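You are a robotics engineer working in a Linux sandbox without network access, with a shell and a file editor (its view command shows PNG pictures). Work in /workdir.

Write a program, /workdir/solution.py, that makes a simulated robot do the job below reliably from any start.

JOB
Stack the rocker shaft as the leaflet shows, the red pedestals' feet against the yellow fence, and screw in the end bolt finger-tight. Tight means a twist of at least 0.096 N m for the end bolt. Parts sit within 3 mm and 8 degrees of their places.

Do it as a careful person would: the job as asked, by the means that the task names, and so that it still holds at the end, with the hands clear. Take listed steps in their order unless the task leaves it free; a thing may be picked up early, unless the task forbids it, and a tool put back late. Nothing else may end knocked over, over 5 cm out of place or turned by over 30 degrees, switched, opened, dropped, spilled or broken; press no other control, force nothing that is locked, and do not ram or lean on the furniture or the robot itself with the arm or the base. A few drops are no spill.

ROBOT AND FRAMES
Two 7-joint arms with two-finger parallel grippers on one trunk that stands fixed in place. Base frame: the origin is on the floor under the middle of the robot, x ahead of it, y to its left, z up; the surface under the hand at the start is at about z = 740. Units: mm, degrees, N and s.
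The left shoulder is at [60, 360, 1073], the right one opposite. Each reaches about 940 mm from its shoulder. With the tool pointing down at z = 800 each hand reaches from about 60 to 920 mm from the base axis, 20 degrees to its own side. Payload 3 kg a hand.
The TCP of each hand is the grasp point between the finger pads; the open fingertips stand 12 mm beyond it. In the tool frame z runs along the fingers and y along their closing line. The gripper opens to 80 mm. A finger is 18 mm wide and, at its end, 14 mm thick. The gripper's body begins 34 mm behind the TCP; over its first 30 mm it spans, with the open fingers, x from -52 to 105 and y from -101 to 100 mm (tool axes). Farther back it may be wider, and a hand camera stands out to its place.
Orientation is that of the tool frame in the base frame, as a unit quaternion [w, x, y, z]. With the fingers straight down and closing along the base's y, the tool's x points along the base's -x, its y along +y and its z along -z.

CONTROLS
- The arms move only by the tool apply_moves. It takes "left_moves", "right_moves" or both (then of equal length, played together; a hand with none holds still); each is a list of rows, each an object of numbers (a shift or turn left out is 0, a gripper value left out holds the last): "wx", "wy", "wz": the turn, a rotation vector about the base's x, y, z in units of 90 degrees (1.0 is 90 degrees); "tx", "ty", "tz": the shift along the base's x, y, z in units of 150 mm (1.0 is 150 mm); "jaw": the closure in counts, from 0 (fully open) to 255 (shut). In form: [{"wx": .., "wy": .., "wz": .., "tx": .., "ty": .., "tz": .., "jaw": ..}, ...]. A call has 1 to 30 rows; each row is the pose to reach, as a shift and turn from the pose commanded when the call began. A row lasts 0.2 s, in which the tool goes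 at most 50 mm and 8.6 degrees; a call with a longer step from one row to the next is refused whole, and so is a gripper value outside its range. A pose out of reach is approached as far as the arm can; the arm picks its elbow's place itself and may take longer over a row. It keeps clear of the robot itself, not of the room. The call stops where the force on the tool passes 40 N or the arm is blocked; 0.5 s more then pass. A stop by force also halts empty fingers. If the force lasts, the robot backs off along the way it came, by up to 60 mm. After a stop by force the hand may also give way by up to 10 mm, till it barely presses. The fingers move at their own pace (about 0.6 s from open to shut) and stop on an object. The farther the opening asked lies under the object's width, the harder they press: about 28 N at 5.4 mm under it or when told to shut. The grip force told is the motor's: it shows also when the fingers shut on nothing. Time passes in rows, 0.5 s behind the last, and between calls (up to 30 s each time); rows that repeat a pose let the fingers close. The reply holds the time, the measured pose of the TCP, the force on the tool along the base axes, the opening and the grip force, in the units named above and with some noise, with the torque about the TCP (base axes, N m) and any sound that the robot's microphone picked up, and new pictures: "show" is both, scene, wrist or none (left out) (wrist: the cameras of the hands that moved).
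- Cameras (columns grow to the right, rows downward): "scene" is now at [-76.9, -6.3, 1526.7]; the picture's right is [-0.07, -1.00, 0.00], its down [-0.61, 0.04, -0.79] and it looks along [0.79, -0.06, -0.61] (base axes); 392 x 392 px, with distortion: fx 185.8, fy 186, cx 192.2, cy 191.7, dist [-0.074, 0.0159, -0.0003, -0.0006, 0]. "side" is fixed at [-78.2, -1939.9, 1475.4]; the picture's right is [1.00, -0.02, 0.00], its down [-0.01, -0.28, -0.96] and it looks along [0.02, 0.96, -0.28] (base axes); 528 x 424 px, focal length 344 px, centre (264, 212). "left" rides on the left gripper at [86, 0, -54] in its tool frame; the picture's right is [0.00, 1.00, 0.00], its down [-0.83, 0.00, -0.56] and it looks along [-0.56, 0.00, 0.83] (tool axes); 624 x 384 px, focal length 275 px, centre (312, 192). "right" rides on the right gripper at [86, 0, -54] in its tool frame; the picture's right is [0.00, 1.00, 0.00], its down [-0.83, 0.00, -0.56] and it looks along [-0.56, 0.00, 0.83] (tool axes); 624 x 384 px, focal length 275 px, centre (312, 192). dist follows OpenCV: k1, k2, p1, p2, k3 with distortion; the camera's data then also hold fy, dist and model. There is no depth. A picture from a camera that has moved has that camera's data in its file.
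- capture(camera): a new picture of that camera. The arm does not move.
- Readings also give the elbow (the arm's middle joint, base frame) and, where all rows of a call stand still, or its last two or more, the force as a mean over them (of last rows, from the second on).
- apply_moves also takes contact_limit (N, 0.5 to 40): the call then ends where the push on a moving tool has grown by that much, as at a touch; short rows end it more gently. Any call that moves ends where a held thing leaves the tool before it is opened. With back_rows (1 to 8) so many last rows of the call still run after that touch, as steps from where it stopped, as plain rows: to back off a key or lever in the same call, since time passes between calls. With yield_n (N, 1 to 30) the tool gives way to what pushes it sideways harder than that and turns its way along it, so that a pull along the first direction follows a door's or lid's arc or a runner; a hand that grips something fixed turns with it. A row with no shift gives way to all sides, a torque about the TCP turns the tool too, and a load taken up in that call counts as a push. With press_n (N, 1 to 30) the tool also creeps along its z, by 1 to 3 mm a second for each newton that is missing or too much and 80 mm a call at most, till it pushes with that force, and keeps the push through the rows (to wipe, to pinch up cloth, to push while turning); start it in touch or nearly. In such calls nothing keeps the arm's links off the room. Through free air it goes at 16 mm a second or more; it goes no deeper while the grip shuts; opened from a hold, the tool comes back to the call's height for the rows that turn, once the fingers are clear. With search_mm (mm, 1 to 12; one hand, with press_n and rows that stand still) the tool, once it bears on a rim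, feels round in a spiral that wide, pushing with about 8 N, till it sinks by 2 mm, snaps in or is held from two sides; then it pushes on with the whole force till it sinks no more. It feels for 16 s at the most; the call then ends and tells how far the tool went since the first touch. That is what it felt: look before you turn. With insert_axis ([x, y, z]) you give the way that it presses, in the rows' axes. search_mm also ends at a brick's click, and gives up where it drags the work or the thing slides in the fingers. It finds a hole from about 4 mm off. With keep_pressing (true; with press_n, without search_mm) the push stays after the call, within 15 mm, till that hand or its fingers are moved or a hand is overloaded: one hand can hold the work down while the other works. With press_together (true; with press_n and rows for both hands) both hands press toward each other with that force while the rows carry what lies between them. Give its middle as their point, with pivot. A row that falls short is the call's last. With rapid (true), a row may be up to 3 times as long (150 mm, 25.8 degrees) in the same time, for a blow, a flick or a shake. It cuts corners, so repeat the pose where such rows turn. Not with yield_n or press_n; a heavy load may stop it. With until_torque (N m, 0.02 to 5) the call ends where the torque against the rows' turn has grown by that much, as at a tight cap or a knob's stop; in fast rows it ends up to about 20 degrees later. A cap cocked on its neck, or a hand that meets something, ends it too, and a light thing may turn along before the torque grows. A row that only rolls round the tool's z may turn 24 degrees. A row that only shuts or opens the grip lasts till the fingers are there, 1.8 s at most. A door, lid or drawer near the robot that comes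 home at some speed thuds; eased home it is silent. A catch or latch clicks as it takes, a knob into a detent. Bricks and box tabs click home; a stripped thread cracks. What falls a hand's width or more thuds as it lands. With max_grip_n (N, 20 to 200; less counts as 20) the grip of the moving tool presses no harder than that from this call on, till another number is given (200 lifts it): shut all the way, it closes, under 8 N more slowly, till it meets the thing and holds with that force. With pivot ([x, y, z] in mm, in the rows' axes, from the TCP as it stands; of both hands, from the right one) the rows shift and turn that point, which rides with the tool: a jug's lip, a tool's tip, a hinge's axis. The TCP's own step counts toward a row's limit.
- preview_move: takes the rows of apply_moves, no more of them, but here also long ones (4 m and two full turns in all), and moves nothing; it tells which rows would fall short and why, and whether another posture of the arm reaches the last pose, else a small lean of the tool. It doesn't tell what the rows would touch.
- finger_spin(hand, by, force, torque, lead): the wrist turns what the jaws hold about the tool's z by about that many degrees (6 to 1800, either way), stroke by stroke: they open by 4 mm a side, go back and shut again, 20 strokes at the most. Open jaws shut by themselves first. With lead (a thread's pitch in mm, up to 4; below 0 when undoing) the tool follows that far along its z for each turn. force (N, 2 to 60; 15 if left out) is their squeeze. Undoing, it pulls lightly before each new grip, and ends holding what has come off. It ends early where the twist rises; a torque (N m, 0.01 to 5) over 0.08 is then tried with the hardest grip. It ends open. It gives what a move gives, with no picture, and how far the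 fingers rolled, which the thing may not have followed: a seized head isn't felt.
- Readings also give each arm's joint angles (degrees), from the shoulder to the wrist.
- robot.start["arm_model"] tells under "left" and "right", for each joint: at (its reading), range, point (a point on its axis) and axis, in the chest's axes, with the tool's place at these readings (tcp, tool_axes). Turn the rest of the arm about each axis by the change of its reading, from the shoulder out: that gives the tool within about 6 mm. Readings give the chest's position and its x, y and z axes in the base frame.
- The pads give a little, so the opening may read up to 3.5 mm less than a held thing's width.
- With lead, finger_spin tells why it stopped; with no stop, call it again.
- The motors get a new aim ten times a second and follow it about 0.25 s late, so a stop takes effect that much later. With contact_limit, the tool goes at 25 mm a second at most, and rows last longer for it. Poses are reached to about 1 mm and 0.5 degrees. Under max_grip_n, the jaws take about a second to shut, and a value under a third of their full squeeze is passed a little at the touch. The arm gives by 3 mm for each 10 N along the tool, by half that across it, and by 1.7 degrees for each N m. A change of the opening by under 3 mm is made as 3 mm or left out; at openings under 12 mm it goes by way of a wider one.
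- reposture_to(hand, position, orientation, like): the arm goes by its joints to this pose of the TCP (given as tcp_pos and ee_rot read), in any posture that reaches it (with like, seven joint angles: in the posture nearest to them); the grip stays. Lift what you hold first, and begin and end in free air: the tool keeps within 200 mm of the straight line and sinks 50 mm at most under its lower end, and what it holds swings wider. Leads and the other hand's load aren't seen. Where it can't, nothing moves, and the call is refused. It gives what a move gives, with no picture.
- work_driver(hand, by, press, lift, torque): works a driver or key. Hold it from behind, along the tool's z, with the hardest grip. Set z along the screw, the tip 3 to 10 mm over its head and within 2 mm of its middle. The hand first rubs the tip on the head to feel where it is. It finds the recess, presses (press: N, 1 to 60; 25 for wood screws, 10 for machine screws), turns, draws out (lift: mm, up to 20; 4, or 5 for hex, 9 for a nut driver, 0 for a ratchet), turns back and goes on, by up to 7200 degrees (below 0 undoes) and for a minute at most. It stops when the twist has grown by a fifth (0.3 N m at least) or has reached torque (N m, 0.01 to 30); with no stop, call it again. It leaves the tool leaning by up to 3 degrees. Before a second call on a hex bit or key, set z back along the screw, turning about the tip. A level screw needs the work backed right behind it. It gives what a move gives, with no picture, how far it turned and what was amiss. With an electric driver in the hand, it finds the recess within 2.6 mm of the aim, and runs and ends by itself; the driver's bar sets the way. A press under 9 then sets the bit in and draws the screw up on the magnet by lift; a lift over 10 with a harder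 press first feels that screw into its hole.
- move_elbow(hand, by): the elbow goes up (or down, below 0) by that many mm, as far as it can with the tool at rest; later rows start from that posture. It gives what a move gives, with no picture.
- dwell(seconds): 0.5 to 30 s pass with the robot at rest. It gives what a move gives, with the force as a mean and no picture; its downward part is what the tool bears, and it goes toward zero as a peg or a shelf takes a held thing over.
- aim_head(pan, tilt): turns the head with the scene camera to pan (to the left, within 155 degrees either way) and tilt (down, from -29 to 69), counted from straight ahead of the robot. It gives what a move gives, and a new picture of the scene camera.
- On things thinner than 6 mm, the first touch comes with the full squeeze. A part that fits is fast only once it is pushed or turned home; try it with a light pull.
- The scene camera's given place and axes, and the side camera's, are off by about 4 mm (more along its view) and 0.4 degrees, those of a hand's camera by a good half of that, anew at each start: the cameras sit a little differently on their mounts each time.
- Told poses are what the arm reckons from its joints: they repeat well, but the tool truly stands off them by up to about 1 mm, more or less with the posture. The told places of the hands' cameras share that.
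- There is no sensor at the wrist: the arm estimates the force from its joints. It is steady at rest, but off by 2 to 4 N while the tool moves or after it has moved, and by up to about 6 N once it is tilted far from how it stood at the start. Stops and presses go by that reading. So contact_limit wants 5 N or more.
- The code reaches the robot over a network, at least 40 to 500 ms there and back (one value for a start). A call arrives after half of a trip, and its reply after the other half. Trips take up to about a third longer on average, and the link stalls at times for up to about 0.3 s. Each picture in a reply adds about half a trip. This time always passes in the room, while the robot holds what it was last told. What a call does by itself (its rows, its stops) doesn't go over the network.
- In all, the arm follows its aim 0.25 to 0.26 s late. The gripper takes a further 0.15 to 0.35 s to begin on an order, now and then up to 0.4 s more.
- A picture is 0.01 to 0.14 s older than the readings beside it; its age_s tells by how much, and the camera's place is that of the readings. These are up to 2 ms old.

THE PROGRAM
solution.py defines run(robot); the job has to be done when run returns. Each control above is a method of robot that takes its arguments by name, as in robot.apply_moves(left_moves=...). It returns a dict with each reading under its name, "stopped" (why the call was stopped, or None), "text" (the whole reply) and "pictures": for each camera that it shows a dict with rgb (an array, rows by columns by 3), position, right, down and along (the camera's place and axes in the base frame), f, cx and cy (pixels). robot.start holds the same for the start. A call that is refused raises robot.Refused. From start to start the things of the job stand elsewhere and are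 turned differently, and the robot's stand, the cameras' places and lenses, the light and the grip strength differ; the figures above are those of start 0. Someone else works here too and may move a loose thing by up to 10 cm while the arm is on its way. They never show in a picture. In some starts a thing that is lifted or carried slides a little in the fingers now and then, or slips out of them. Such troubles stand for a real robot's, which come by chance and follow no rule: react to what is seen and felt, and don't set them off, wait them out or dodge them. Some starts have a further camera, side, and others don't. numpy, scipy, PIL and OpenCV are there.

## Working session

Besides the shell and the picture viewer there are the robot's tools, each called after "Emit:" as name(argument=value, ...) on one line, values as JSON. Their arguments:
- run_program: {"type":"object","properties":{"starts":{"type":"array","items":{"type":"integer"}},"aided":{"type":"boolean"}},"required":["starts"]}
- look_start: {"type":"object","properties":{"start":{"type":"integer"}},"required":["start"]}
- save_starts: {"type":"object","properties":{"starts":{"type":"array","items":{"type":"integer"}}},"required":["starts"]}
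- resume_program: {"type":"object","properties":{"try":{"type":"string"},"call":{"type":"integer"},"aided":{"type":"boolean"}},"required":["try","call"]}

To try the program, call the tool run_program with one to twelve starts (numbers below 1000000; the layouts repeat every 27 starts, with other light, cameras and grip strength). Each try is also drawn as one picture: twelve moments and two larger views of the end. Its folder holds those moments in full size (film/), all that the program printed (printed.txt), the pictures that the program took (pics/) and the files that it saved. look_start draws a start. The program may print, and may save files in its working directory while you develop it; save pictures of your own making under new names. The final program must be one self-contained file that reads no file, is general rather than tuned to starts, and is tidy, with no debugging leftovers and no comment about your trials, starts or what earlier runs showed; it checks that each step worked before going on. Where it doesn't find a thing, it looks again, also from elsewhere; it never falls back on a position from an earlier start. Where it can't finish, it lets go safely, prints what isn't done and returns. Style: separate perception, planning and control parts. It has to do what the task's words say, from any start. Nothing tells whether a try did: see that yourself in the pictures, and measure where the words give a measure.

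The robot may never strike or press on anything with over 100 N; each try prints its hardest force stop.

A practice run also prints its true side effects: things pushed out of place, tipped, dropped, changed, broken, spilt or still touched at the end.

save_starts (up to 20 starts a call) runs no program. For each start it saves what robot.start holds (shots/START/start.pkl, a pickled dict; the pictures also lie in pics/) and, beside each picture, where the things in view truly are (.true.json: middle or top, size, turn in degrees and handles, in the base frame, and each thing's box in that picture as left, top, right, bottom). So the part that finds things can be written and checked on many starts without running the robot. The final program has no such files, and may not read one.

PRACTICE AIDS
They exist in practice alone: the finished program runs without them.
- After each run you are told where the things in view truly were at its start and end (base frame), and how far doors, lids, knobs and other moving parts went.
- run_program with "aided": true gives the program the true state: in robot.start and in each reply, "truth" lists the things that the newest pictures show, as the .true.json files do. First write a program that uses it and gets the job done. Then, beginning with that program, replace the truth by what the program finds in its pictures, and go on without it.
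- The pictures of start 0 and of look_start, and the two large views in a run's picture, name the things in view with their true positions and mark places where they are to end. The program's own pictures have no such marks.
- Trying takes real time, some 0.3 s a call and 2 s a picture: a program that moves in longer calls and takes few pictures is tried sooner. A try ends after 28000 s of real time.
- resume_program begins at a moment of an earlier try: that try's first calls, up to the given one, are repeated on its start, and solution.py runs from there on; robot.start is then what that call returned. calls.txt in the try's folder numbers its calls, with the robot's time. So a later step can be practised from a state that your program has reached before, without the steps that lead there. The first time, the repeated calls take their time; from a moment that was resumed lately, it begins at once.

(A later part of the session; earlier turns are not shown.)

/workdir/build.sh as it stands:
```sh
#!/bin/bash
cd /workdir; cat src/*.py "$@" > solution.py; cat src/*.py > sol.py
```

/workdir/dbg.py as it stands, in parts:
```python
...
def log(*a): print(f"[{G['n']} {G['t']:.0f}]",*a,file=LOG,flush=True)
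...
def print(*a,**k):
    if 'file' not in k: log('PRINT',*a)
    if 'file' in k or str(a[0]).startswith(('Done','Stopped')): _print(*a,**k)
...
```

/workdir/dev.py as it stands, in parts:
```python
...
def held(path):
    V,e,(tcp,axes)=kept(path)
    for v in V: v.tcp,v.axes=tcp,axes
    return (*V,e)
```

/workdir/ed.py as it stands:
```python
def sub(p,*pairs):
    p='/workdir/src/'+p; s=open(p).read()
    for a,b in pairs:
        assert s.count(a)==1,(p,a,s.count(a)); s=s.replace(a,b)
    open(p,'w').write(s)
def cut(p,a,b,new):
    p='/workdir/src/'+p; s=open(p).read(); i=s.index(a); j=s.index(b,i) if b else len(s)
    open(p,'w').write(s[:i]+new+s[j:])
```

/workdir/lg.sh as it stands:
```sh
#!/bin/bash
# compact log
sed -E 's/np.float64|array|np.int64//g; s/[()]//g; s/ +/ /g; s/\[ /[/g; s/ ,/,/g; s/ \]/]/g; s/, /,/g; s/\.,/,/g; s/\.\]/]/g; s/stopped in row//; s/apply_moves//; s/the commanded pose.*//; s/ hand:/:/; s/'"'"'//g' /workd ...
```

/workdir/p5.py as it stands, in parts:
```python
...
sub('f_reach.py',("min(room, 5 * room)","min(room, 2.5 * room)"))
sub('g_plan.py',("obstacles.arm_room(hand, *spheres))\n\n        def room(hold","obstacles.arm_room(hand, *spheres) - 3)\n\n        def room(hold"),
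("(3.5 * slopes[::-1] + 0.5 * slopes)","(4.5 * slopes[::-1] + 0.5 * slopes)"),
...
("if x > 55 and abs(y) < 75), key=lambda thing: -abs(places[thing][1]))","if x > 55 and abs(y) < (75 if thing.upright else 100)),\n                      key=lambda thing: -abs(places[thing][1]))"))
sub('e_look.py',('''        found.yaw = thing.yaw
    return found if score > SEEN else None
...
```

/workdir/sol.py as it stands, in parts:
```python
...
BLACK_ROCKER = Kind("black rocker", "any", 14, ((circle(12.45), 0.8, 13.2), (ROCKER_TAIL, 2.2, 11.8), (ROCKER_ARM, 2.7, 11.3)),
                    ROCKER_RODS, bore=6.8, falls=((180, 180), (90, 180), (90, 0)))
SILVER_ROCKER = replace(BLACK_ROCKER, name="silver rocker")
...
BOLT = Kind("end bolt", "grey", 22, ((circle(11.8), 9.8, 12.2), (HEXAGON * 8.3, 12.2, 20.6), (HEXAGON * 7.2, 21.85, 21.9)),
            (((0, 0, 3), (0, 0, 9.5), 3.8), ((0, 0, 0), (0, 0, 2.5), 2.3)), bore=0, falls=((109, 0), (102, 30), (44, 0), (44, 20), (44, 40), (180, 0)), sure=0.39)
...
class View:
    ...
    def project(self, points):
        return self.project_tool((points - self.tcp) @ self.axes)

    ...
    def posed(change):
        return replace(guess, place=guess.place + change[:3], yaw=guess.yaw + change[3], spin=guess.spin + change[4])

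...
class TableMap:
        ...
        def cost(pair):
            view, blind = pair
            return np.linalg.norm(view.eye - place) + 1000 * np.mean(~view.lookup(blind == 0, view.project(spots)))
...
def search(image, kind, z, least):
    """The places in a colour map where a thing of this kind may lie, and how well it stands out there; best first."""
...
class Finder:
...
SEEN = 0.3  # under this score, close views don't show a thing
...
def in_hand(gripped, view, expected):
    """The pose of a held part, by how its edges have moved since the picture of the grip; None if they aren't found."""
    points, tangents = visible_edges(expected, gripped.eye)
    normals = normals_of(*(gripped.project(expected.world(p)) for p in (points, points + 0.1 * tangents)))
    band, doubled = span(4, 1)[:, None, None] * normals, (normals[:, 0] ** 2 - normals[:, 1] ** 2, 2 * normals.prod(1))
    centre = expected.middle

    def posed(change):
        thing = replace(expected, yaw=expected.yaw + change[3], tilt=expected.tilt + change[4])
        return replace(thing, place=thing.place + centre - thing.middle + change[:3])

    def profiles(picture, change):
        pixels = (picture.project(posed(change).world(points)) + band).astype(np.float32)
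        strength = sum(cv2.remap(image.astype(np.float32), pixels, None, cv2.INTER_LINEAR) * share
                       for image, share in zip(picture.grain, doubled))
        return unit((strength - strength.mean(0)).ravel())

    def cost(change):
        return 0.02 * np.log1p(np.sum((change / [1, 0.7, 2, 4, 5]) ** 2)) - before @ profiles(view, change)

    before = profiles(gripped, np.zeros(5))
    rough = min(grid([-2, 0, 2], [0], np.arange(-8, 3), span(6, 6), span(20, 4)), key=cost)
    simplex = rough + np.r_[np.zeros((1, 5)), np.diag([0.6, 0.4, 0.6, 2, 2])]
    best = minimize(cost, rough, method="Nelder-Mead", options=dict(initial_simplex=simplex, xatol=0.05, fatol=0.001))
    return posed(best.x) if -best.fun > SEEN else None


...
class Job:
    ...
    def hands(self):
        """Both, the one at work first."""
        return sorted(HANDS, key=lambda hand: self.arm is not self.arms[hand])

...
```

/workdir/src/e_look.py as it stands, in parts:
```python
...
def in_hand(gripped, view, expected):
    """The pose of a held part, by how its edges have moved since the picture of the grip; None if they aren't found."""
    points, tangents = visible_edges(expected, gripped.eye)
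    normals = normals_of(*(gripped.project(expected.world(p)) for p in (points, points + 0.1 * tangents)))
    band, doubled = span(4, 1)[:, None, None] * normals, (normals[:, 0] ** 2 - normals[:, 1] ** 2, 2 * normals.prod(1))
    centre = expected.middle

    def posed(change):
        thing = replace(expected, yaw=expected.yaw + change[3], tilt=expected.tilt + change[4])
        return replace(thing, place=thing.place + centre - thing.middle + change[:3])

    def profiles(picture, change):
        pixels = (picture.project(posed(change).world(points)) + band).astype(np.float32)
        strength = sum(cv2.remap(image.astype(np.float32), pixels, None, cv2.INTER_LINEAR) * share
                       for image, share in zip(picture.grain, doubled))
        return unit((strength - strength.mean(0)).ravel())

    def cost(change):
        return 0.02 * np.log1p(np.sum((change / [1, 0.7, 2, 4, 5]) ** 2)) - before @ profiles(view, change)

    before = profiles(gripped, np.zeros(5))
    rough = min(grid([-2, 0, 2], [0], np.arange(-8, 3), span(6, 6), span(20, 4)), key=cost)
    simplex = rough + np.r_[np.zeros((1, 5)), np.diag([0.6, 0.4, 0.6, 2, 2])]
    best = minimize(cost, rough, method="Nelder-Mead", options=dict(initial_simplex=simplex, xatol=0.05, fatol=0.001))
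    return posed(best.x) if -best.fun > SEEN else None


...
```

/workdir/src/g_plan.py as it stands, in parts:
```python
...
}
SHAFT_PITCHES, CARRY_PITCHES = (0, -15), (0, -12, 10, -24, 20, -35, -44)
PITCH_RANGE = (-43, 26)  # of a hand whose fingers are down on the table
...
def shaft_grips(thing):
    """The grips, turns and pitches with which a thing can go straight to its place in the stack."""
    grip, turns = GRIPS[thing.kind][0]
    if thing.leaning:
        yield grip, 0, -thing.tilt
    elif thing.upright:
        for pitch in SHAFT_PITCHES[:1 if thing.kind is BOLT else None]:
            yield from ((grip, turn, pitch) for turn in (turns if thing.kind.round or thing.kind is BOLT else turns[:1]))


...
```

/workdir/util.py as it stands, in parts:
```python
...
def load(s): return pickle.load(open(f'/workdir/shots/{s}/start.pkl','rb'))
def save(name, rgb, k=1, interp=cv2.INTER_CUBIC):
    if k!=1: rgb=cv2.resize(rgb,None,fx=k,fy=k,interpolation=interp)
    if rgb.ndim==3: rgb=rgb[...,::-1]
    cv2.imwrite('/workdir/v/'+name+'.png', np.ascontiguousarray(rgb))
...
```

```bash
cd /workdir; cat > t58.py <<'E'
import re,glob,collections
C=collections.Counter()
for f in sorted(glob.glob('runs/03[2468]_start*/log.txt')):
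    L=open(f).read().split('\n'); act=None
    for i,l in enumerate(L):
        if 'ACTION' in l: act=l
        if 'hand#' in l and 'rocker' in l and act and "'stack'" in act:
            tilt=l.split('true tilt')[1].strip(); hand='left' if "'left'" in act else 'right'
            seg=[]
            for m in L[i+1:]:
                if 'ACTION' in m or 'shaft#' in m: break
                seg.append(m)
            else: continue
            if 'shaft#' not in m: continue
            pop=any(('stop' in s and ('None' in s or ' 20 ' in s)) or 'MISS' in s for s in seg)
            yaw=re.findall(r'np.float64\((-?[\d.]+)\)',m)
            C[(f[5:8],tilt if tilt in('19','34') else 'o'+tilt,hand,pop)]+=1
            if pop: print(f,l[:150])
for k in sorted(C): print(k,C[k])
E
python t58.py; cat o1.txt | cut -c1-200
```

```text
runs/032_start28/log.txt [288 884]   hand#50 s0.31 silver rocker (array([-0.2,  0. , -0.3]), np.float64(-0.2), np.float64(0.3)) w 67.6 true tilt 19
runs/034_start21/log.txt [124 409]   hand#21 s0.24 silver rocker (array([ 0.2, -0. , -0. ]), np.float64(-0.0), np.float64(-0.9)) w 67.5 true tilt 19
runs/034_start21/log.txt [330 912]   hand#83 s0.41 black rocker (array([-0.1,  0. , -0.1]), np.float64(0.3), np.float64(-0.6)) w 67.8 true tilt 19
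runs/038_start53/log.txt [166 415]   hand#34 s0.39 silver rocker (array([ 0.1, -0. , -0. ]), np.float64(-0.1), np.float64(-0.2)) w 67.6 true tilt 19
runs/038_start53/log.txt [463 1008]   hand#92 s0.38 black rocker (array([ 0. , -0.1,  0. ]), np.float64(-0.2), np.float64(0.0)) w 67.6 true tilt 19
runs/038_start53/log.txt [525 1129]   hand#105 s0.28 silver rocker (array([ 0.1, -0. ,  0. ]), np.float64(-0.0), np.float64(-0.6)) w 67.6 true tilt 19
runs/038_start75/log.txt [198 681]   hand#29 s0.36 silver rocker (array([ 0. , -0.1, -0.2]), np.float64(-0.1), np.float64(-0.4)) w 67.7 true tilt 19
runs/038_start75/log.txt [261 830]   hand#42 s0.31 silver rocker (array([ 0., -0., -0.]), np.float64(-0.2), np.float64(0.1)) w 67.7 true tilt 19
('032', '19', 'left', False) 12
('032', '19', 'left', True) 1
('032', '19', 'right', False) 1
('032', '34', 'left', False) 13
('032', '34', 'right', False) 24
('032', 'o0', 'left', False) 2
('032', 'o20', 'left', False) 1
('032', 'o35', 'right', False) 2
('032', 'o36', 'left', False) 1
('032', 'o38', 'left', False) 1
('032', 'o39', 'left', False) 2
('034', '19', 'left', False) 1
('034', '19', 'left', True) 1
('034', '19', 'right', True) 1
('034', 'o38', 'right', False) 1
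('038', '19', 'left', False) 7
('038', '19', 'left', True) 5
('038', '19', 'right', False) 1
('038', '34', 'left', False) 21
('038', '34', 'right', False) 22
('038', 'o0', 'left', False) 1
('038', 'o20', 'left', False) 1
('038', 'o35', 'left', False) 1
('038', 'o35', 'right', False) 3
drag right blue spring [144.  19.   0.] [843. -51. 811. 200. -26. -57.] room 30.0 -> [156. -13.   0.] 65s
drag right blue spring [156. -13.   0.] [857. -79. 809. 194. -29. -53.] room 17.5 -> [165. -47.   0.] 68s
drag right blue spring [165. -47.   0.] [ 885. -113.  809.  -24.   -0.   52.] room 10.4 -> [ 128. -130.    0.] 60s
carry right red pedestal [  52. -151.    0.] [ 770. -251.  756.   87.    0.    0.] room 25.7 -> [-260. -125.    0.] 67s
drag right silver rocker [81. -7.  0.] [ 838. -116.  779.  -82.  -39.   15.] room 9.8 -> [  81. -157.    0.] 2s
stack right black rocker [-99. 227.   0.] [607. 132. 754.  -3.   0.   0.] room 30.0 -> None 1s
[]
```

```bash
cd /workdir; for n in $(ls runs | grep -E '^03[248]_start'); do [ -f runs/$n/log.txt ] && ./lg.sh $n | grep 'hand#' | sed "s/^/$n /"; done > /tmp/hands.txt; wc -l /tmp/hands.txt; python - <<'E'
import re
for l in open('/tmp/hands.txt'):
    m=re.search(r'\[(-?[\d.]+),(-?[\d.]+),(-?[\d.]+)\],(-?[\d.]+),(-?[\d.]+) w ([\d.]+) true tilt (\S+)',l)
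    if not m: print('??',l.strip()); continue
    v=list(map(float,m.groups()[:6])); tt=m.group(7)
    if max(map(abs,v[:3]))>1.2 or abs(v[3])>3 or abs(v[4])>3 or tt not in('19','34','35'): print(l.strip()[:150])
E
```

```text
302 /tmp/hands.txt
032_start18 [59 200] hand#10 s0.34 black rocker [-0,0,0],0.0,-0.7 w 67.8 true tilt 0
032_start18 [134 416] hand#23 s0.36 silver rocker [0.4,0.1,-0.9],0.6,-7.1 w 67.6 true tilt 39
032_start18 [317 996] hand#52 s0.57 red pedestal [-0.3,-0.1,-2.6],0.4,-3.4 w 37.2 true tilt 23
032_start18 [379 1180] hand#60 s0.45 black rocker [-0.1,-0.1,-0.3],0.5,-2.8 w 67.8 true tilt 36
032_start18 [521 1549] hand#87 s0.50 black rocker [0.3,-0.1,-0.8],0.7,-6.3 w 67.6 true tilt 39
032_start18 [620 1787] hand#107 s0.22 blue spring [0.1,0,1],-0.4,4.1 w 19.6 true tilt 34
032_start18 [826 2368] hand#145 s0.38 black washer [-1.9,0.3,-2],5.9,3.6 w 26.4 true tilt 34
032_start18 [868 2482] hand#153 s0.25 end bolt [-2.4,0.1,-2],1.1,9.5 w 17.6 true tilt 14
032_start28 [486 1301] hand#97 s0.54 red pedestal [-0,-0,-0.1],0.1,0.2 w 37.4 true tilt 20
032_start33 [675 1623] hand#135 s0.26 end bolt [0,0,-0.1],-0.4,-0.2 w 18.4 true tilt 38
032_start48 [200 532] hand#37 s0.57 red pedestal [-0.2,-0,-1.7],0.2,-2.9 w 37.3 true tilt 37
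032_start5 [618 1694] hand#115 s0.22 black rocker [-0.5,0,-0.5],1.0,-3.7 w 67.9 true tilt 38
032_start5 [660 1793] hand#126 s0.23 end bolt [0.2,0,-2.8],-1.5,-1.4 w 15.8 true tilt 34
032_start51 [28 120] hand#4 s0.40 black rocker [0.1,-0.1,0.1],0.1,-0.2 w 68.0 true tilt 0
032_start51 [141 412] hand#25 s0.32 silver rocker [0,-0,-0.1],0.2,-0.4 w 68.0 true tilt 20
032_start7 [253 727] hand#48 s0.36 copper ring [0.2,-0.1,-2],-0.9,-12.0 w 21.8 true tilt 35
032_start7 [351 1019] hand#66 s0.40 copper ring [0.2,-0.1,-2],-5.9,-11.2 w 21.8 true tilt 34
032_start7 [828 2326] hand#144 s0.39 black washer [2,0.1,1.3],-1.3,-2.3 w 26.9 true tilt 34
032_start7 [903 2527] hand#151 s0.34 black washer [1.5,0.2,3.1],-5.5,20.4 w 26.5 true tilt 146
032_start7 [973 2693] hand#160 s0.10 end bolt [0.1,-0,0.1],0.4,-12.1 w 16.0 true tilt 34
032_start7 [1022 2837] hand#167 s0.24 end bolt [-0.3,0.2,-2],0.8,1.5 w 16.0 true tilt 31
032_start8 [180 453] hand#31 s0.28 silver rocker [0.3,0.4,-0],0.5,-3.1 w 67.7 true tilt 34
032_start8 [288 683] hand#53 s0.07 brass banjo [2,0.1,-4.9],2.9,-10.2 w 25.5 true tilt 35
032_start8 [343 791] hand#65 s0.43 copper ring [-1.6,0,-2.9],-5.4,-9.6 w 21.8 true tilt 34
032_start8 [622 1368] hand#126 s0.20 end bolt [-0.1,0.2,-0.5],-1.0,-1.1 w 16.3 true tilt None
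034_start21 [70 278] hand#11 s0.46 black rocker [-0.1,-0,-0.9],0.1,-5.2 w 67.8 true tilt 38
038_start37 [293 883] hand#52 s0.45 red pedestal [-0.1,-0.1,-0.1],0.1,0.3 w 37.3 true tilt 20
038_start37 [673 1772] hand#141 s0.22 end bolt [0.1,-0,-0.3],-0.6,-1.1 w 16.1 true tilt None
038_start42 [659 1555] hand#141 s0.20 end bolt [-0.1,0,-0.4],0.1,-1.4 w 17.7 true tilt 38
038_start53 [263 620] hand#54 s0.25 copper ring [2.1,0.5,-1.1],1.6,-20.4 w 21.8 true tilt 34
038_start53 [284 661] hand#58 s0.35 copper ring [0.1,0.1,-2.9],-4.6,-20.3 w 21.5 true tilt 34
038_start53 [305 702] hand#62 s0.28 copper ring [2.3,0.1,-0.8],-4.7,-22.7 w 21.5 true tilt 34
038_start53 [376 842] hand#75 s0.35 brass banjo [0.2,-0.1,0.1],-0.4,0.6 w 25.5 true tilt 20
038_start53 [411 909] hand#83 s0.22 copper ring [2.1,0.1,-1],0.4,-20.2 w 21.8 true tilt 34
038_start53 [744 1647] hand#149 s0.48 black washer [0.3,-0.1,-0.7],0.3,3.1 w 26.7 true tilt 34
038_start53 [790 1735] hand#161 s0.25 end bolt [0.4,0,-0.1],0.4,-1.3 w 15.9 true tilt None
038_start78 [91 354] hand#14 s0.38 black rocker [0.1,-0.1,0],-0.2,-0.1 w 67.8 true tilt 0
038_start78 [175 540] hand#34 s0.28 blue spring [0.1,0.1,-0.1],-4.5,3.1 w 20.2 true tilt 34
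038_start78 [288 818] hand#53 s0.36 black rocker [0,-0.1,-0.1],0.0,-0.8 w 67.8 true tilt 20
038_start78 [617 1925] hand#118 s0.28 blue spring [0.1,0,-0],2.7,0.1 w 20.2 true tilt 146
```

```bash
cd /workdir; export OMP_NUM_THREADS=1; sed -n '/def held/,/^def /p;/def kept/,/^def /p' dev.py; cat src/c_view.py | sed -n 1,130p
```

```text
def kept(path):
    import sol
    raws,(n,p,y,t,sp),extra=pickle.load(open(path,'rb'))
    K={k.name:k for k in (*sol.STACK,sol.BOLT,sol.RACK,sol.STAND)}
    return [sol.View(*r) for r in raws],sol.Thing(K[n],p,y,t,sp),extra
def held(path):
def held(path):
    V,e,(tcp,axes)=kept(path)
    for v in V: v.tcp,v.axes=tcp,axes
    return (*V,e)

# ======================================================================================================
# Perception: pictures and the fitting of edges
# ======================================================================================================

CAMERA_TILT = 34.2
CAMERA_PLACE = np.array([85.3, 0.0, -53.8])
CAMERA_AXES = rot_y(-CAMERA_TILT) @ rot_z(90)

# Corners of a finger in the tool frame, y counted outward from the face of its pad.
FINGER_CORNERS = np.array([[8.39, 9.35, 10.61], [8.5, 9.41, -4.97], [8.8, 8.04, -5.01], [-8.5, 7.86, -5.1],
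                           [-8.78, 0.13, -4.64], [6.98, -0.18, 11.52], [8.44, 14.38, 10.54],
                           [8.38, 14.48, -2.82], [9.98, 25.52, -21.84]])
FINGER_EDGES = ((0, 1), (2, 3), (3, 4), (5, 0), (7, 6), (8, 7))
# Boxes that hold one finger, as (x, y, z) ranges in the same measure.
FINGER_BOXES = (((-9, 9), (0, 14.5), (-5, 12)), ((-10, 10), (7.5, 21), (-14, -3)), ((-11, 11), (7.5, 26.5), (-34, -14)))


def ramp(value, low, high):
    return np.clip((value - low) / (high - low), 0, 1)


class View:
    """A picture of a hand camera, with the place of its hand and the colour classes of its pixels."""

    def __init__(self, reply, hand, mount_error):
        picture = reply["pictures"][hand]
        told = np.stack([picture["right"], picture["down"], picture["along"]], 1)
        self.axes = Rotation.from_matrix(told @ CAMERA_AXES.T).as_matrix()
        self.tcp = np.array(reply[hand + "_tcp_pos"], float)
        self.opening = reply[hand + "_grip_width"]
        self.focal = picture["f"]
        self.centre = np.array([picture["cx"], picture["cy"]]) - 0.5
        self.mount_error = mount_error
        self.rgb = np.asarray(picture["rgb"], np.float32)
        self.size = np.array(self.rgb.shape[1::-1])
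        red, green, blue = np.log(cv2.GaussianBlur(self.rgb, (0, 0), 0.8) + 6).transpose(2, 0, 1)
        purple, warm = (red + blue) / 2 - green, (red - blue) / 2
        table = (purple < -0.08) & (np.abs(warm + 0.04) < 0.2)
        table |= not table.any()
        self.purple, self.warm = purple - np.median(purple[table]), warm - np.median(warm[table])
        self.light = green - np.median(green[table])

    def colour(self, name):
        """How far each pixel, from 0 to 1, has this colour; measured against the green of the table."""
        purple, warm = self.purple, self.warm
        if name == "red":
            return ramp(purple, 0.18, 0.32)
        if name == "blue":
            return ramp(warm, -0.12, -0.3)
        if name == "yellow":
            return ramp(warm, 0.16, 0.32) * ramp(purple, 0.1, 0.03)
        if name == "brass":
            return ramp(warm, 0.14, 0.28) * ramp(purple, 0.26, 0.18)
        if name == "copper":
            return ramp(warm, 0.16, 0.28) * ramp(purple, 0.05, 0.12) * ramp(purple, 0.31, 0.24)
        if name == "wood":
            return ramp(warm, 0.16, 0.28) * ramp(purple, 0.0, 0.06) * ramp(purple, 0.35, 0.25)
        if name == "grey":
            return ramp(purple, 0.04, 0.1) * ramp(np.abs(warm - 0.04), 0.26, 0.16)
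        return np.maximum(ramp(purple, 0.04, 0.1), ramp(np.abs(warm), 0.14, 0.28))

    @cached_property
    def clear(self):
        """The pixels that no finger covers."""
        return self.finger_mask() == 0

    @cached_property
    def contrast(self):
        """Channels in which a step tells an edge: lightness, and with more weight the hue."""
        return np.dstack([self.light, 2.5 * self.purple, 1.5 * self.warm]).astype(np.float32)

    @cached_property
    def grain(self):
        """For each pixel the direction across its edge, as cosine and sine of twice the angle; 0 if it is plain."""
        smooth = cv2.GaussianBlur(self.contrast, (0, 0), 0.7)
        across, down = (cv2.Sobel(smooth, -1, *order) / 8 for order in ((1, 0), (0, 1)))
        parts = (across * across - down * down).sum(2), (2 * across * down).sum(2)
        strength = np.hypot(*parts)
        return [part * self.clear / (strength + 0.04 * np.sqrt(strength) + 0.001) for part in parts]

    def as_from(self, pose):
        """This picture as if the hand had taken it at another pose, which is all one to what it holds."""
        view = copy(self)
        view.tcp, view.axes = pose[:3], tool_axes(*pose[3:])
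        return view

    @property
    def eye(self):
        return self.tcp + self.axes @ (CAMERA_PLACE + CAMERA_AXES @ self.mount_error[:3])

    def project_tool(self, points, error=None):
        error = self.mount_error if error is None else error
        axes = CAMERA_AXES @ Rotation.from_rotvec(error[3:], degrees=True).as_matrix()
        local = (points - CAMERA_PLACE - CAMERA_AXES @ error[:3]) @ axes
        return self.centre + self.focal * local[..., :2] / np.maximum(local[..., 2:], 1)

    def project(self, points):
        return self.project_tool((points - self.tcp) @ self.axes)

    def blank(self):
        return np.zeros(self.rgb.shape[:2], np.uint8)

    def fill(self, mask, pixels, value=1):
        hull = cv2.convexHull(np.round(np.clip(pixels, -3000, 3000) * 8).astype(np.int32))
        cv2.fillConvexPoly(mask, hull, value, shift=3)

    def finger_mask(self, grow=1.0):
        mask = self.blank()
        for side, box in product((-1, 1), FINGER_BOXES):
            corners = grid(*(np.array(box) + [-grow, grow])) + [0, self.opening / 2, 0]
            self.fill(mask, self.project_tool(corners * [1, side, 1]))
        return mask

    def lookup(self, image, pixels):
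        """The image's values at these pixels; zero outside it."""
        cols, rows = np.moveaxis(np.round(pixels).astype(int), -1, 0)
        inside = (cols >= 0) & (cols < self.size[0]) & (rows >= 0) & (rows < self.size[1])
        return image[rows * inside, cols * inside] * inside


def normals_of(pixels, ahead):
    tangent = ahead - pixels
    tangent /= np.linalg.norm(tangent, axis=-1, keepdims=True) + 1e-9
    return np.stack([-tangent[..., 1], tangent[..., 0]], -1)


def find_edges(image, pixels, normals, reach):
    """The offset along each normal of the strongest step near it, and the height of that step.
```

```bash
cd /workdir; export OMP_NUM_THREADS=1; cat > t59.py <<'E'
from dev import *
import sol,glob,inspect
from sol import *
np.set_printoptions(suppress=True,precision=1,linewidth=200)
src=inspect.getsource(sol.in_hand).replace('return posed(best.x) if -best.fun > SEEN else None','return best.x,-best.fun,-cost(np.zeros(5))')
ns=dict(vars(sol)); exec(src,ns); ih=ns['in_hand']
ims=[]
for f in sorted(glob.glob('runs/03[28]_start*/*_hand.pkl')):
    n=pickle.load(open(f,'rb'))[1][0]
    if n not in sys.argv[1:]: continue
    g,v,e=held(f); x,b,z=ih(g,v,e)
    print(f[5:],n,x,'best %.2f zero %.2f'%(b,z))
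    if abs(x[4])>8 and len(ims)<6:
        c=v.project(e.middle).astype(int); ims.append(np.vstack([cv2.resize(w.rgb[c[1]-45:c[1]+45,c[0]-55:c[0]+55],None,fx=2.5,fy=2.5) for w in (g,v)]))
save('rings',np.hstack(ims).astype(np.uint8))
E
sed -i '1i import sys' t59.py; python t59.py "copper ring" "black washer"
```

```text
032_start18/066_hand.pkl copper ring [ 0.4 -0.1  0.2 -0.5 -0.6] best 0.66 zero 0.64
032_start18/079_hand.pkl copper ring [ 0.   0.1 -0.2  0.3 -1.3] best 0.60 zero 0.57
032_start18/145_hand.pkl black washer [-1.9  0.3 -2.   5.9  3.6] best 0.48 zero 0.38
032_start28/073_hand.pkl copper ring [ 0.2 -0.1  0.2 -1.9  0.2] best 0.49 zero 0.48
032_start28/086_hand.pkl copper ring [ 0.1 -0.   0.1 -0.1  0.8] best 0.55 zero 0.54
032_start28/142_hand.pkl black washer [ 0.3  0.   0.   0.1 -0.6] best 0.57 zero 0.54
032_start33/058_hand.pkl copper ring [ 0.2  0.   0.1 -0.1 -1. ] best 0.51 zero 0.51
032_start33/076_hand.pkl copper ring [ 0.1  0.1 -0.  -0.4 -1.2] best 0.58 zero 0.56
032_start33/123_hand.pkl black washer [ 0.2  0.2 -0.2  1.3 -0.2] best 0.57 zero 0.53
032_start48/048_hand.pkl copper ring [ 0.1 -0.  -0.  -0.1 -0.4] best 0.73 zero 0.72
032_start48/059_hand.pkl copper ring [ 0.1 -0.1  0.1 -0.1 -0.6] best 0.68 zero 0.66
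032_start5/054_hand.pkl copper ring [ 0.1  0.  -0.1  0.5 -0.7] best 0.55 zero 0.53
032_start5/069_hand.pkl copper ring [ 0.2 -0.1  0.  -0.1 -0.4] best 0.71 zero 0.69
032_start5/121_hand.pkl black washer [ 0.2 -0.3  0.2  0.2 -0.1] best 0.58 zero 0.55
032_start51/042_hand.pkl copper ring [ 0.2  0.  -0.1  1.4 -1. ] best 0.57 zero 0.51
032_start51/055_hand.pkl copper ring [ 0.3  0.  -0.  -0.3  0.2] best 0.62 zero 0.59
032_start7/048_hand.pkl copper ring [  0.2  -0.1  -2.   -0.9 -12. ] best 0.37 zero 0.33
032_start7/066_hand.pkl copper ring [  0.2  -0.1  -2.   -5.9 -11.2] best 0.43 zero 0.33
032_start7/144_hand.pkl black washer [ 2.   0.1  1.3 -1.3 -2.3] best 0.47 zero 0.42
032_start7/151_hand.pkl black washer [ 1.5  0.2  3.1 -5.5 20.4] best 0.51 zero 0.42
032_start7/155_hand.pkl black washer [ 0.3  0.3  0.   0.1 -1.8] best 0.60 zero 0.56
032_start8/048_hand.pkl copper ring [ 0.   0.1 -0.  -0.2 -1.3] best 0.44 zero 0.41
032_start8/065_hand.pkl copper ring [-1.6  0.  -2.9 -5.4 -9.6] best 0.43 zero 0.36
032_start8/121_hand.pkl black washer [ 0.3  0.1 -0.1  0.3 -0.4] best 0.55 zero 0.51
038_start36/052_hand.pkl copper ring [ 0.4 -0.1  0.1 -0.8 -0.7] best 0.58 zero 0.54
038_start36/065_hand.pkl copper ring [ 0.1  0.  -0.  -0.5 -0.4] best 0.57 zero 0.57
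038_start36/114_hand.pkl black washer [ 0.3  0.  -0.1  0.3 -0.5] best 0.45 zero 0.41
038_start37/065_hand.pkl copper ring [ 0.4 -0.1  0.   0.8 -1.1] best 0.62 zero 0.59
038_start37/078_hand.pkl copper ring [ 0.3  0.  -0.  -0.  -1.2] best 0.51 zero 0.48
038_start37/128_hand.pkl black washer [ 0.3 -0.  -0.   0.1  0.2] best 0.49 zero 0.44
038_start38/050_hand.pkl copper ring [ 0.3  0.1  0.  -0.7 -1.1] best 0.64 zero 0.61
038_start38/063_hand.pkl copper ring [-0.  -0.  -0.1 -0.8  0.2] best 0.66 zero 0.64
038_start38/113_hand.pkl black washer [ 0.3  0.1  0.2  0.3 -1. ] best 0.58 zero 0.56
038_start40/044_hand.pkl copper ring [ 0.2  0.1 -0.1  0.2 -0.7] best 0.57 zero 0.52
038_start40/055_hand.pkl copper ring [ 0.2  0.   0.1 -0.2 -0.1] best 0.62 zero 0.61
038_start40/111_hand.pkl black washer [ 0.2  0.2 -0.   0.6 -0.5] best 0.54 zero 0.52
038_start42/053_hand.pkl copper ring [ 0.1  0.  -0.1 -0.1 -0.7] best 0.58 zero 0.57
038_start42/066_hand.pkl copper ring [ 0.1 -0.  -0.   0.6 -0.4] best 0.50 zero 0.50
038_start42/121_hand.pkl black washer [ 0.3 -0.   0.3  0.9 -1.5] best 0.46 zero 0.43
038_start53/054_hand.pkl copper ring [  2.1   0.5  -1.1   1.6 -20.4] best 0.43 zero 0.39
038_start53/058_hand.pkl copper ring [  0.1   0.1  -2.9  -4.6 -20.3] best 0.43 zero 0.37
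038_start53/062_hand.pkl copper ring [  2.3   0.1  -0.8  -4.7 -22.7] best 0.42 zero 0.28
038_start53/066_hand.pkl copper ring [ 0.2 -0.  -0.1  0.6  0.5] best 0.32 zero 0.31
038_start53/083_hand.pkl copper ring [  2.1   0.1  -1.    0.4 -20.2] best 0.44 zero 0.30
038_start53/087_hand.pkl copper ring [ 0.3 -0.1 -0.1  0.7 -0.6] best 0.49 zero 0.46
038_start53/149_hand.pkl black washer [ 0.3 -0.1 -0.7  0.3  3.1] best 0.53 zero 0.27
038_start75/064_hand.pkl copper ring [ 0.2 -0.1  0.   0.7 -0.6] best 0.55 zero 0.53
038_start75/075_hand.pkl copper ring [ 0.2  0.  -0.   0.1 -0.9] best 0.60 zero 0.59
038_start78/059_hand.pkl copper ring [ 0.2  0.  -0.  -0.4 -0.7] best 0.62 zero 0.61
038_start78/072_hand.pkl copper ring [ 0.3 -0.   0.1 -0.7 -0.9] best 0.64 zero 0.62
038_start78/151_hand.pkl black washer [ 0.3 -0.1  0.   0.6 -0.6] best 0.46 zero 0.44
```

View /workdir/v/rings.png

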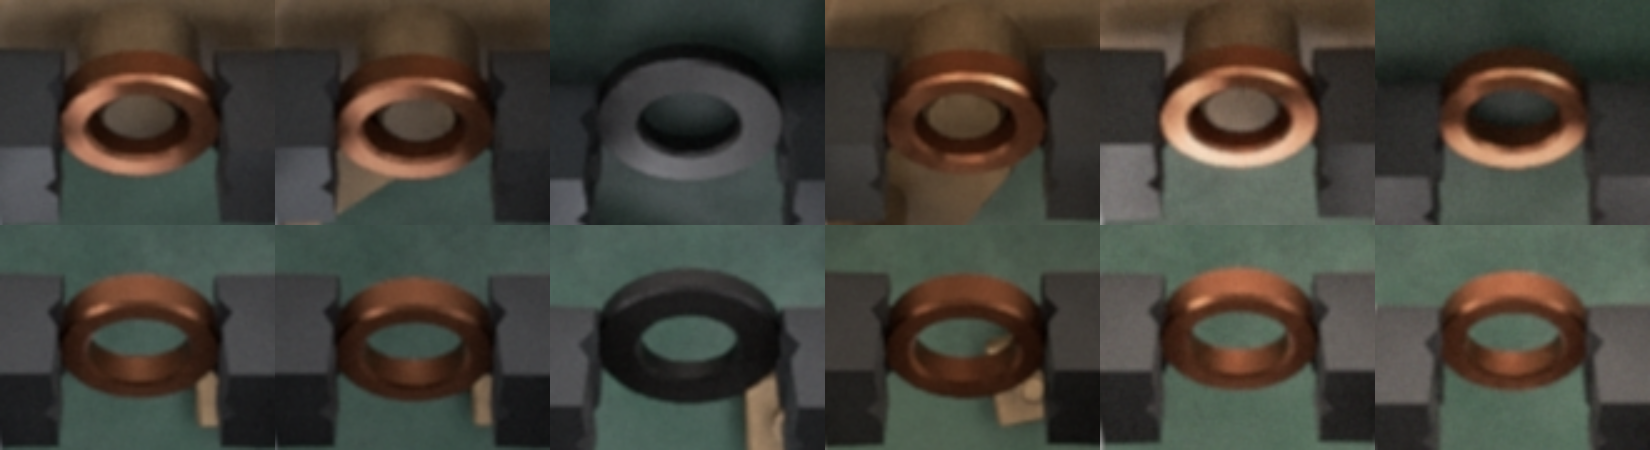

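```bash
cd /workdir; export OMP_NUM_THREADS=1; cat > e_.py <<'E'
from ed import *
sub('e_look.py',('''    centre = expected.middle

    def posed''','''    centre = expected.middle
    doubt = 0.07 if expected.kind.round else 0.02  # a change of the light can make a ring seem to have moved

    def posed'''),
('return 0.02 * np.log1p(','return doubt * np.log1p('),
('return posed(best.x) if -best.fun > SEEN else None','return posed(best.x) if -best.fun > 0.8 * SEEN else None'))
sub('g_plan.py',('SHAFT_PITCHES, CARRY_PITCHES = (0, -15), (0, -12, 10, -24, 20, -35, -44)','CARRY_PITCHES = (0, -12, 10, -24, 20, -35, -44)'),
('''        for pitch in SHAFT_PITCHES[:1 if thing.kind is BOLT else None]:
''','''        # A slanting hand holds a rocker too near its fingertips to swing round it, and can't spin the bolt.
        for pitch in (0,) if thing.kind in (BLACK_ROCKER, SILVER_ROCKER, BOLT) else (0, -15):
'''))
E
python e_.py; ./build.sh dbg.py; sed -i 's/-best.fun > SEEN else/-best.fun > 0.8 * SEEN else/' t59.py; python t59.py "copper ring" "black washer" "blue spring" | awk '{ if ($(NF-2)<0.45 || $(NF-2)-$NF>0.06) print }'
```

```text
032_start18/029_hand.pkl blue spring [ 0.   0.3  0.1 -1.2  0.2] best 0.42 zero 0.38
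032_start18/145_hand.pkl black washer [ 0.1  0.1 -0.5  1.   1.5] best 0.45 zero 0.38
032_start7/026_hand.pkl blue spring [ 0.3  0.1  0.2 -0.   2.4] best 0.41 zero 0.32
032_start7/048_hand.pkl copper ring [ 0.2  0.1 -0.1  0.6 -1.4] best 0.36 zero 0.33
032_start7/066_hand.pkl copper ring [ 0.1 -0.  -0.2  0.1 -0.7] best 0.36 zero 0.33
032_start8/048_hand.pkl copper ring [ 0.1  0.1  0.  -0.1 -1.1] best 0.43 zero 0.41
032_start8/065_hand.pkl copper ring [-0.   0.   0.   0.8  0.1] best 0.37 zero 0.36
038_start36/089_hand.pkl blue spring [ 0.3 -0.1  0.1  0.1 -0.6] best 0.39 zero 0.37
038_start36/114_hand.pkl black washer [ 0.1  0.1 -0.2  0.4 -0.2] best 0.44 zero 0.41
038_start37/100_hand.pkl blue spring [-0.3  0.1  1.2 -1.9 -2.5] best 0.38 zero 0.23
038_start38/028_hand.pkl blue spring [ 0.1 -0.1 -0.2 -1.3  0.4] best 0.59 zero 0.51
038_start42/090_hand.pkl blue spring [ 0.2 -0.  -0.2  1.1 -0.8] best 0.53 zero 0.46
038_start53/054_hand.pkl copper ring [ 0.1  0.  -0.1  0.6 -0.2] best 0.41 zero 0.39
038_start53/058_hand.pkl copper ring [ 0.2  0.  -0.   0.1 -0.6] best 0.38 zero 0.37
038_start53/062_hand.pkl copper ring [ 0.3  0.2 -0.3  0.4 -2. ] best 0.35 zero 0.28
038_start53/066_hand.pkl copper ring [ 0.1 -0.  -0.1  0.5  0.6] best 0.32 zero 0.31
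038_start53/083_hand.pkl copper ring [ 0.   0.1 -0.1  0.2 -0.8] best 0.31 zero 0.30
038_start53/118_hand.pkl blue spring [ 0.3  0.  -0.1 -1.  -0.1] best 0.53 zero 0.42
038_start53/149_hand.pkl black washer [ 0.3 -0.1 -0.8  0.3  2.8] best 0.50 zero 0.27Traceback (most recent call last):
  File "/workdir/t59.py", line 16, in <module>
    save('rings',np.hstack(ims).astype(np.uint8))
                 ~~~~~~~~~^^^^^
    return _nx.concatenate(arrs, 1, dtype=dtype, casting=casting)
           ~~~~~~~~~~~~~~~^^^^^^^^^^^^^^^^^^^^^^^^^^^^^^^^^^^^^^^
ValueError: need at least one array to concatenate
```

```bash
cd /workdir; export OMP_NUM_THREADS=1; timeout 560 python t20.py 14 16 17 19 20 22 23 25 2>&1 | cut -c1-330
```

```text
14 ok [crol0][drol [85. 20.] r16][crol0][cper0] t=75
16 ok [cper0][dror [ 90. -11.] r10][crol0][cper0] t=99
17 ok [crol0][drol [80. 34.] r10][cper0][crol-24] t=86
19 ok [cbar10][crol-35][crol0][crol0][crol0] t=42
20 ok [crol-35][crol0][cror0][crol0] t=24
22 ok [crol0][crol0][drol [111.  52.] r11][cbar0][cpel0][crol0][cper0] t=130
23 ok [crol-35][cper10][cper0][crol10] t=23
25 ok [crol20][cbar20][crol0] t=17
```

```bash
cd /workdir; cp -r src src_bak040
```

```text
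(no output)
```

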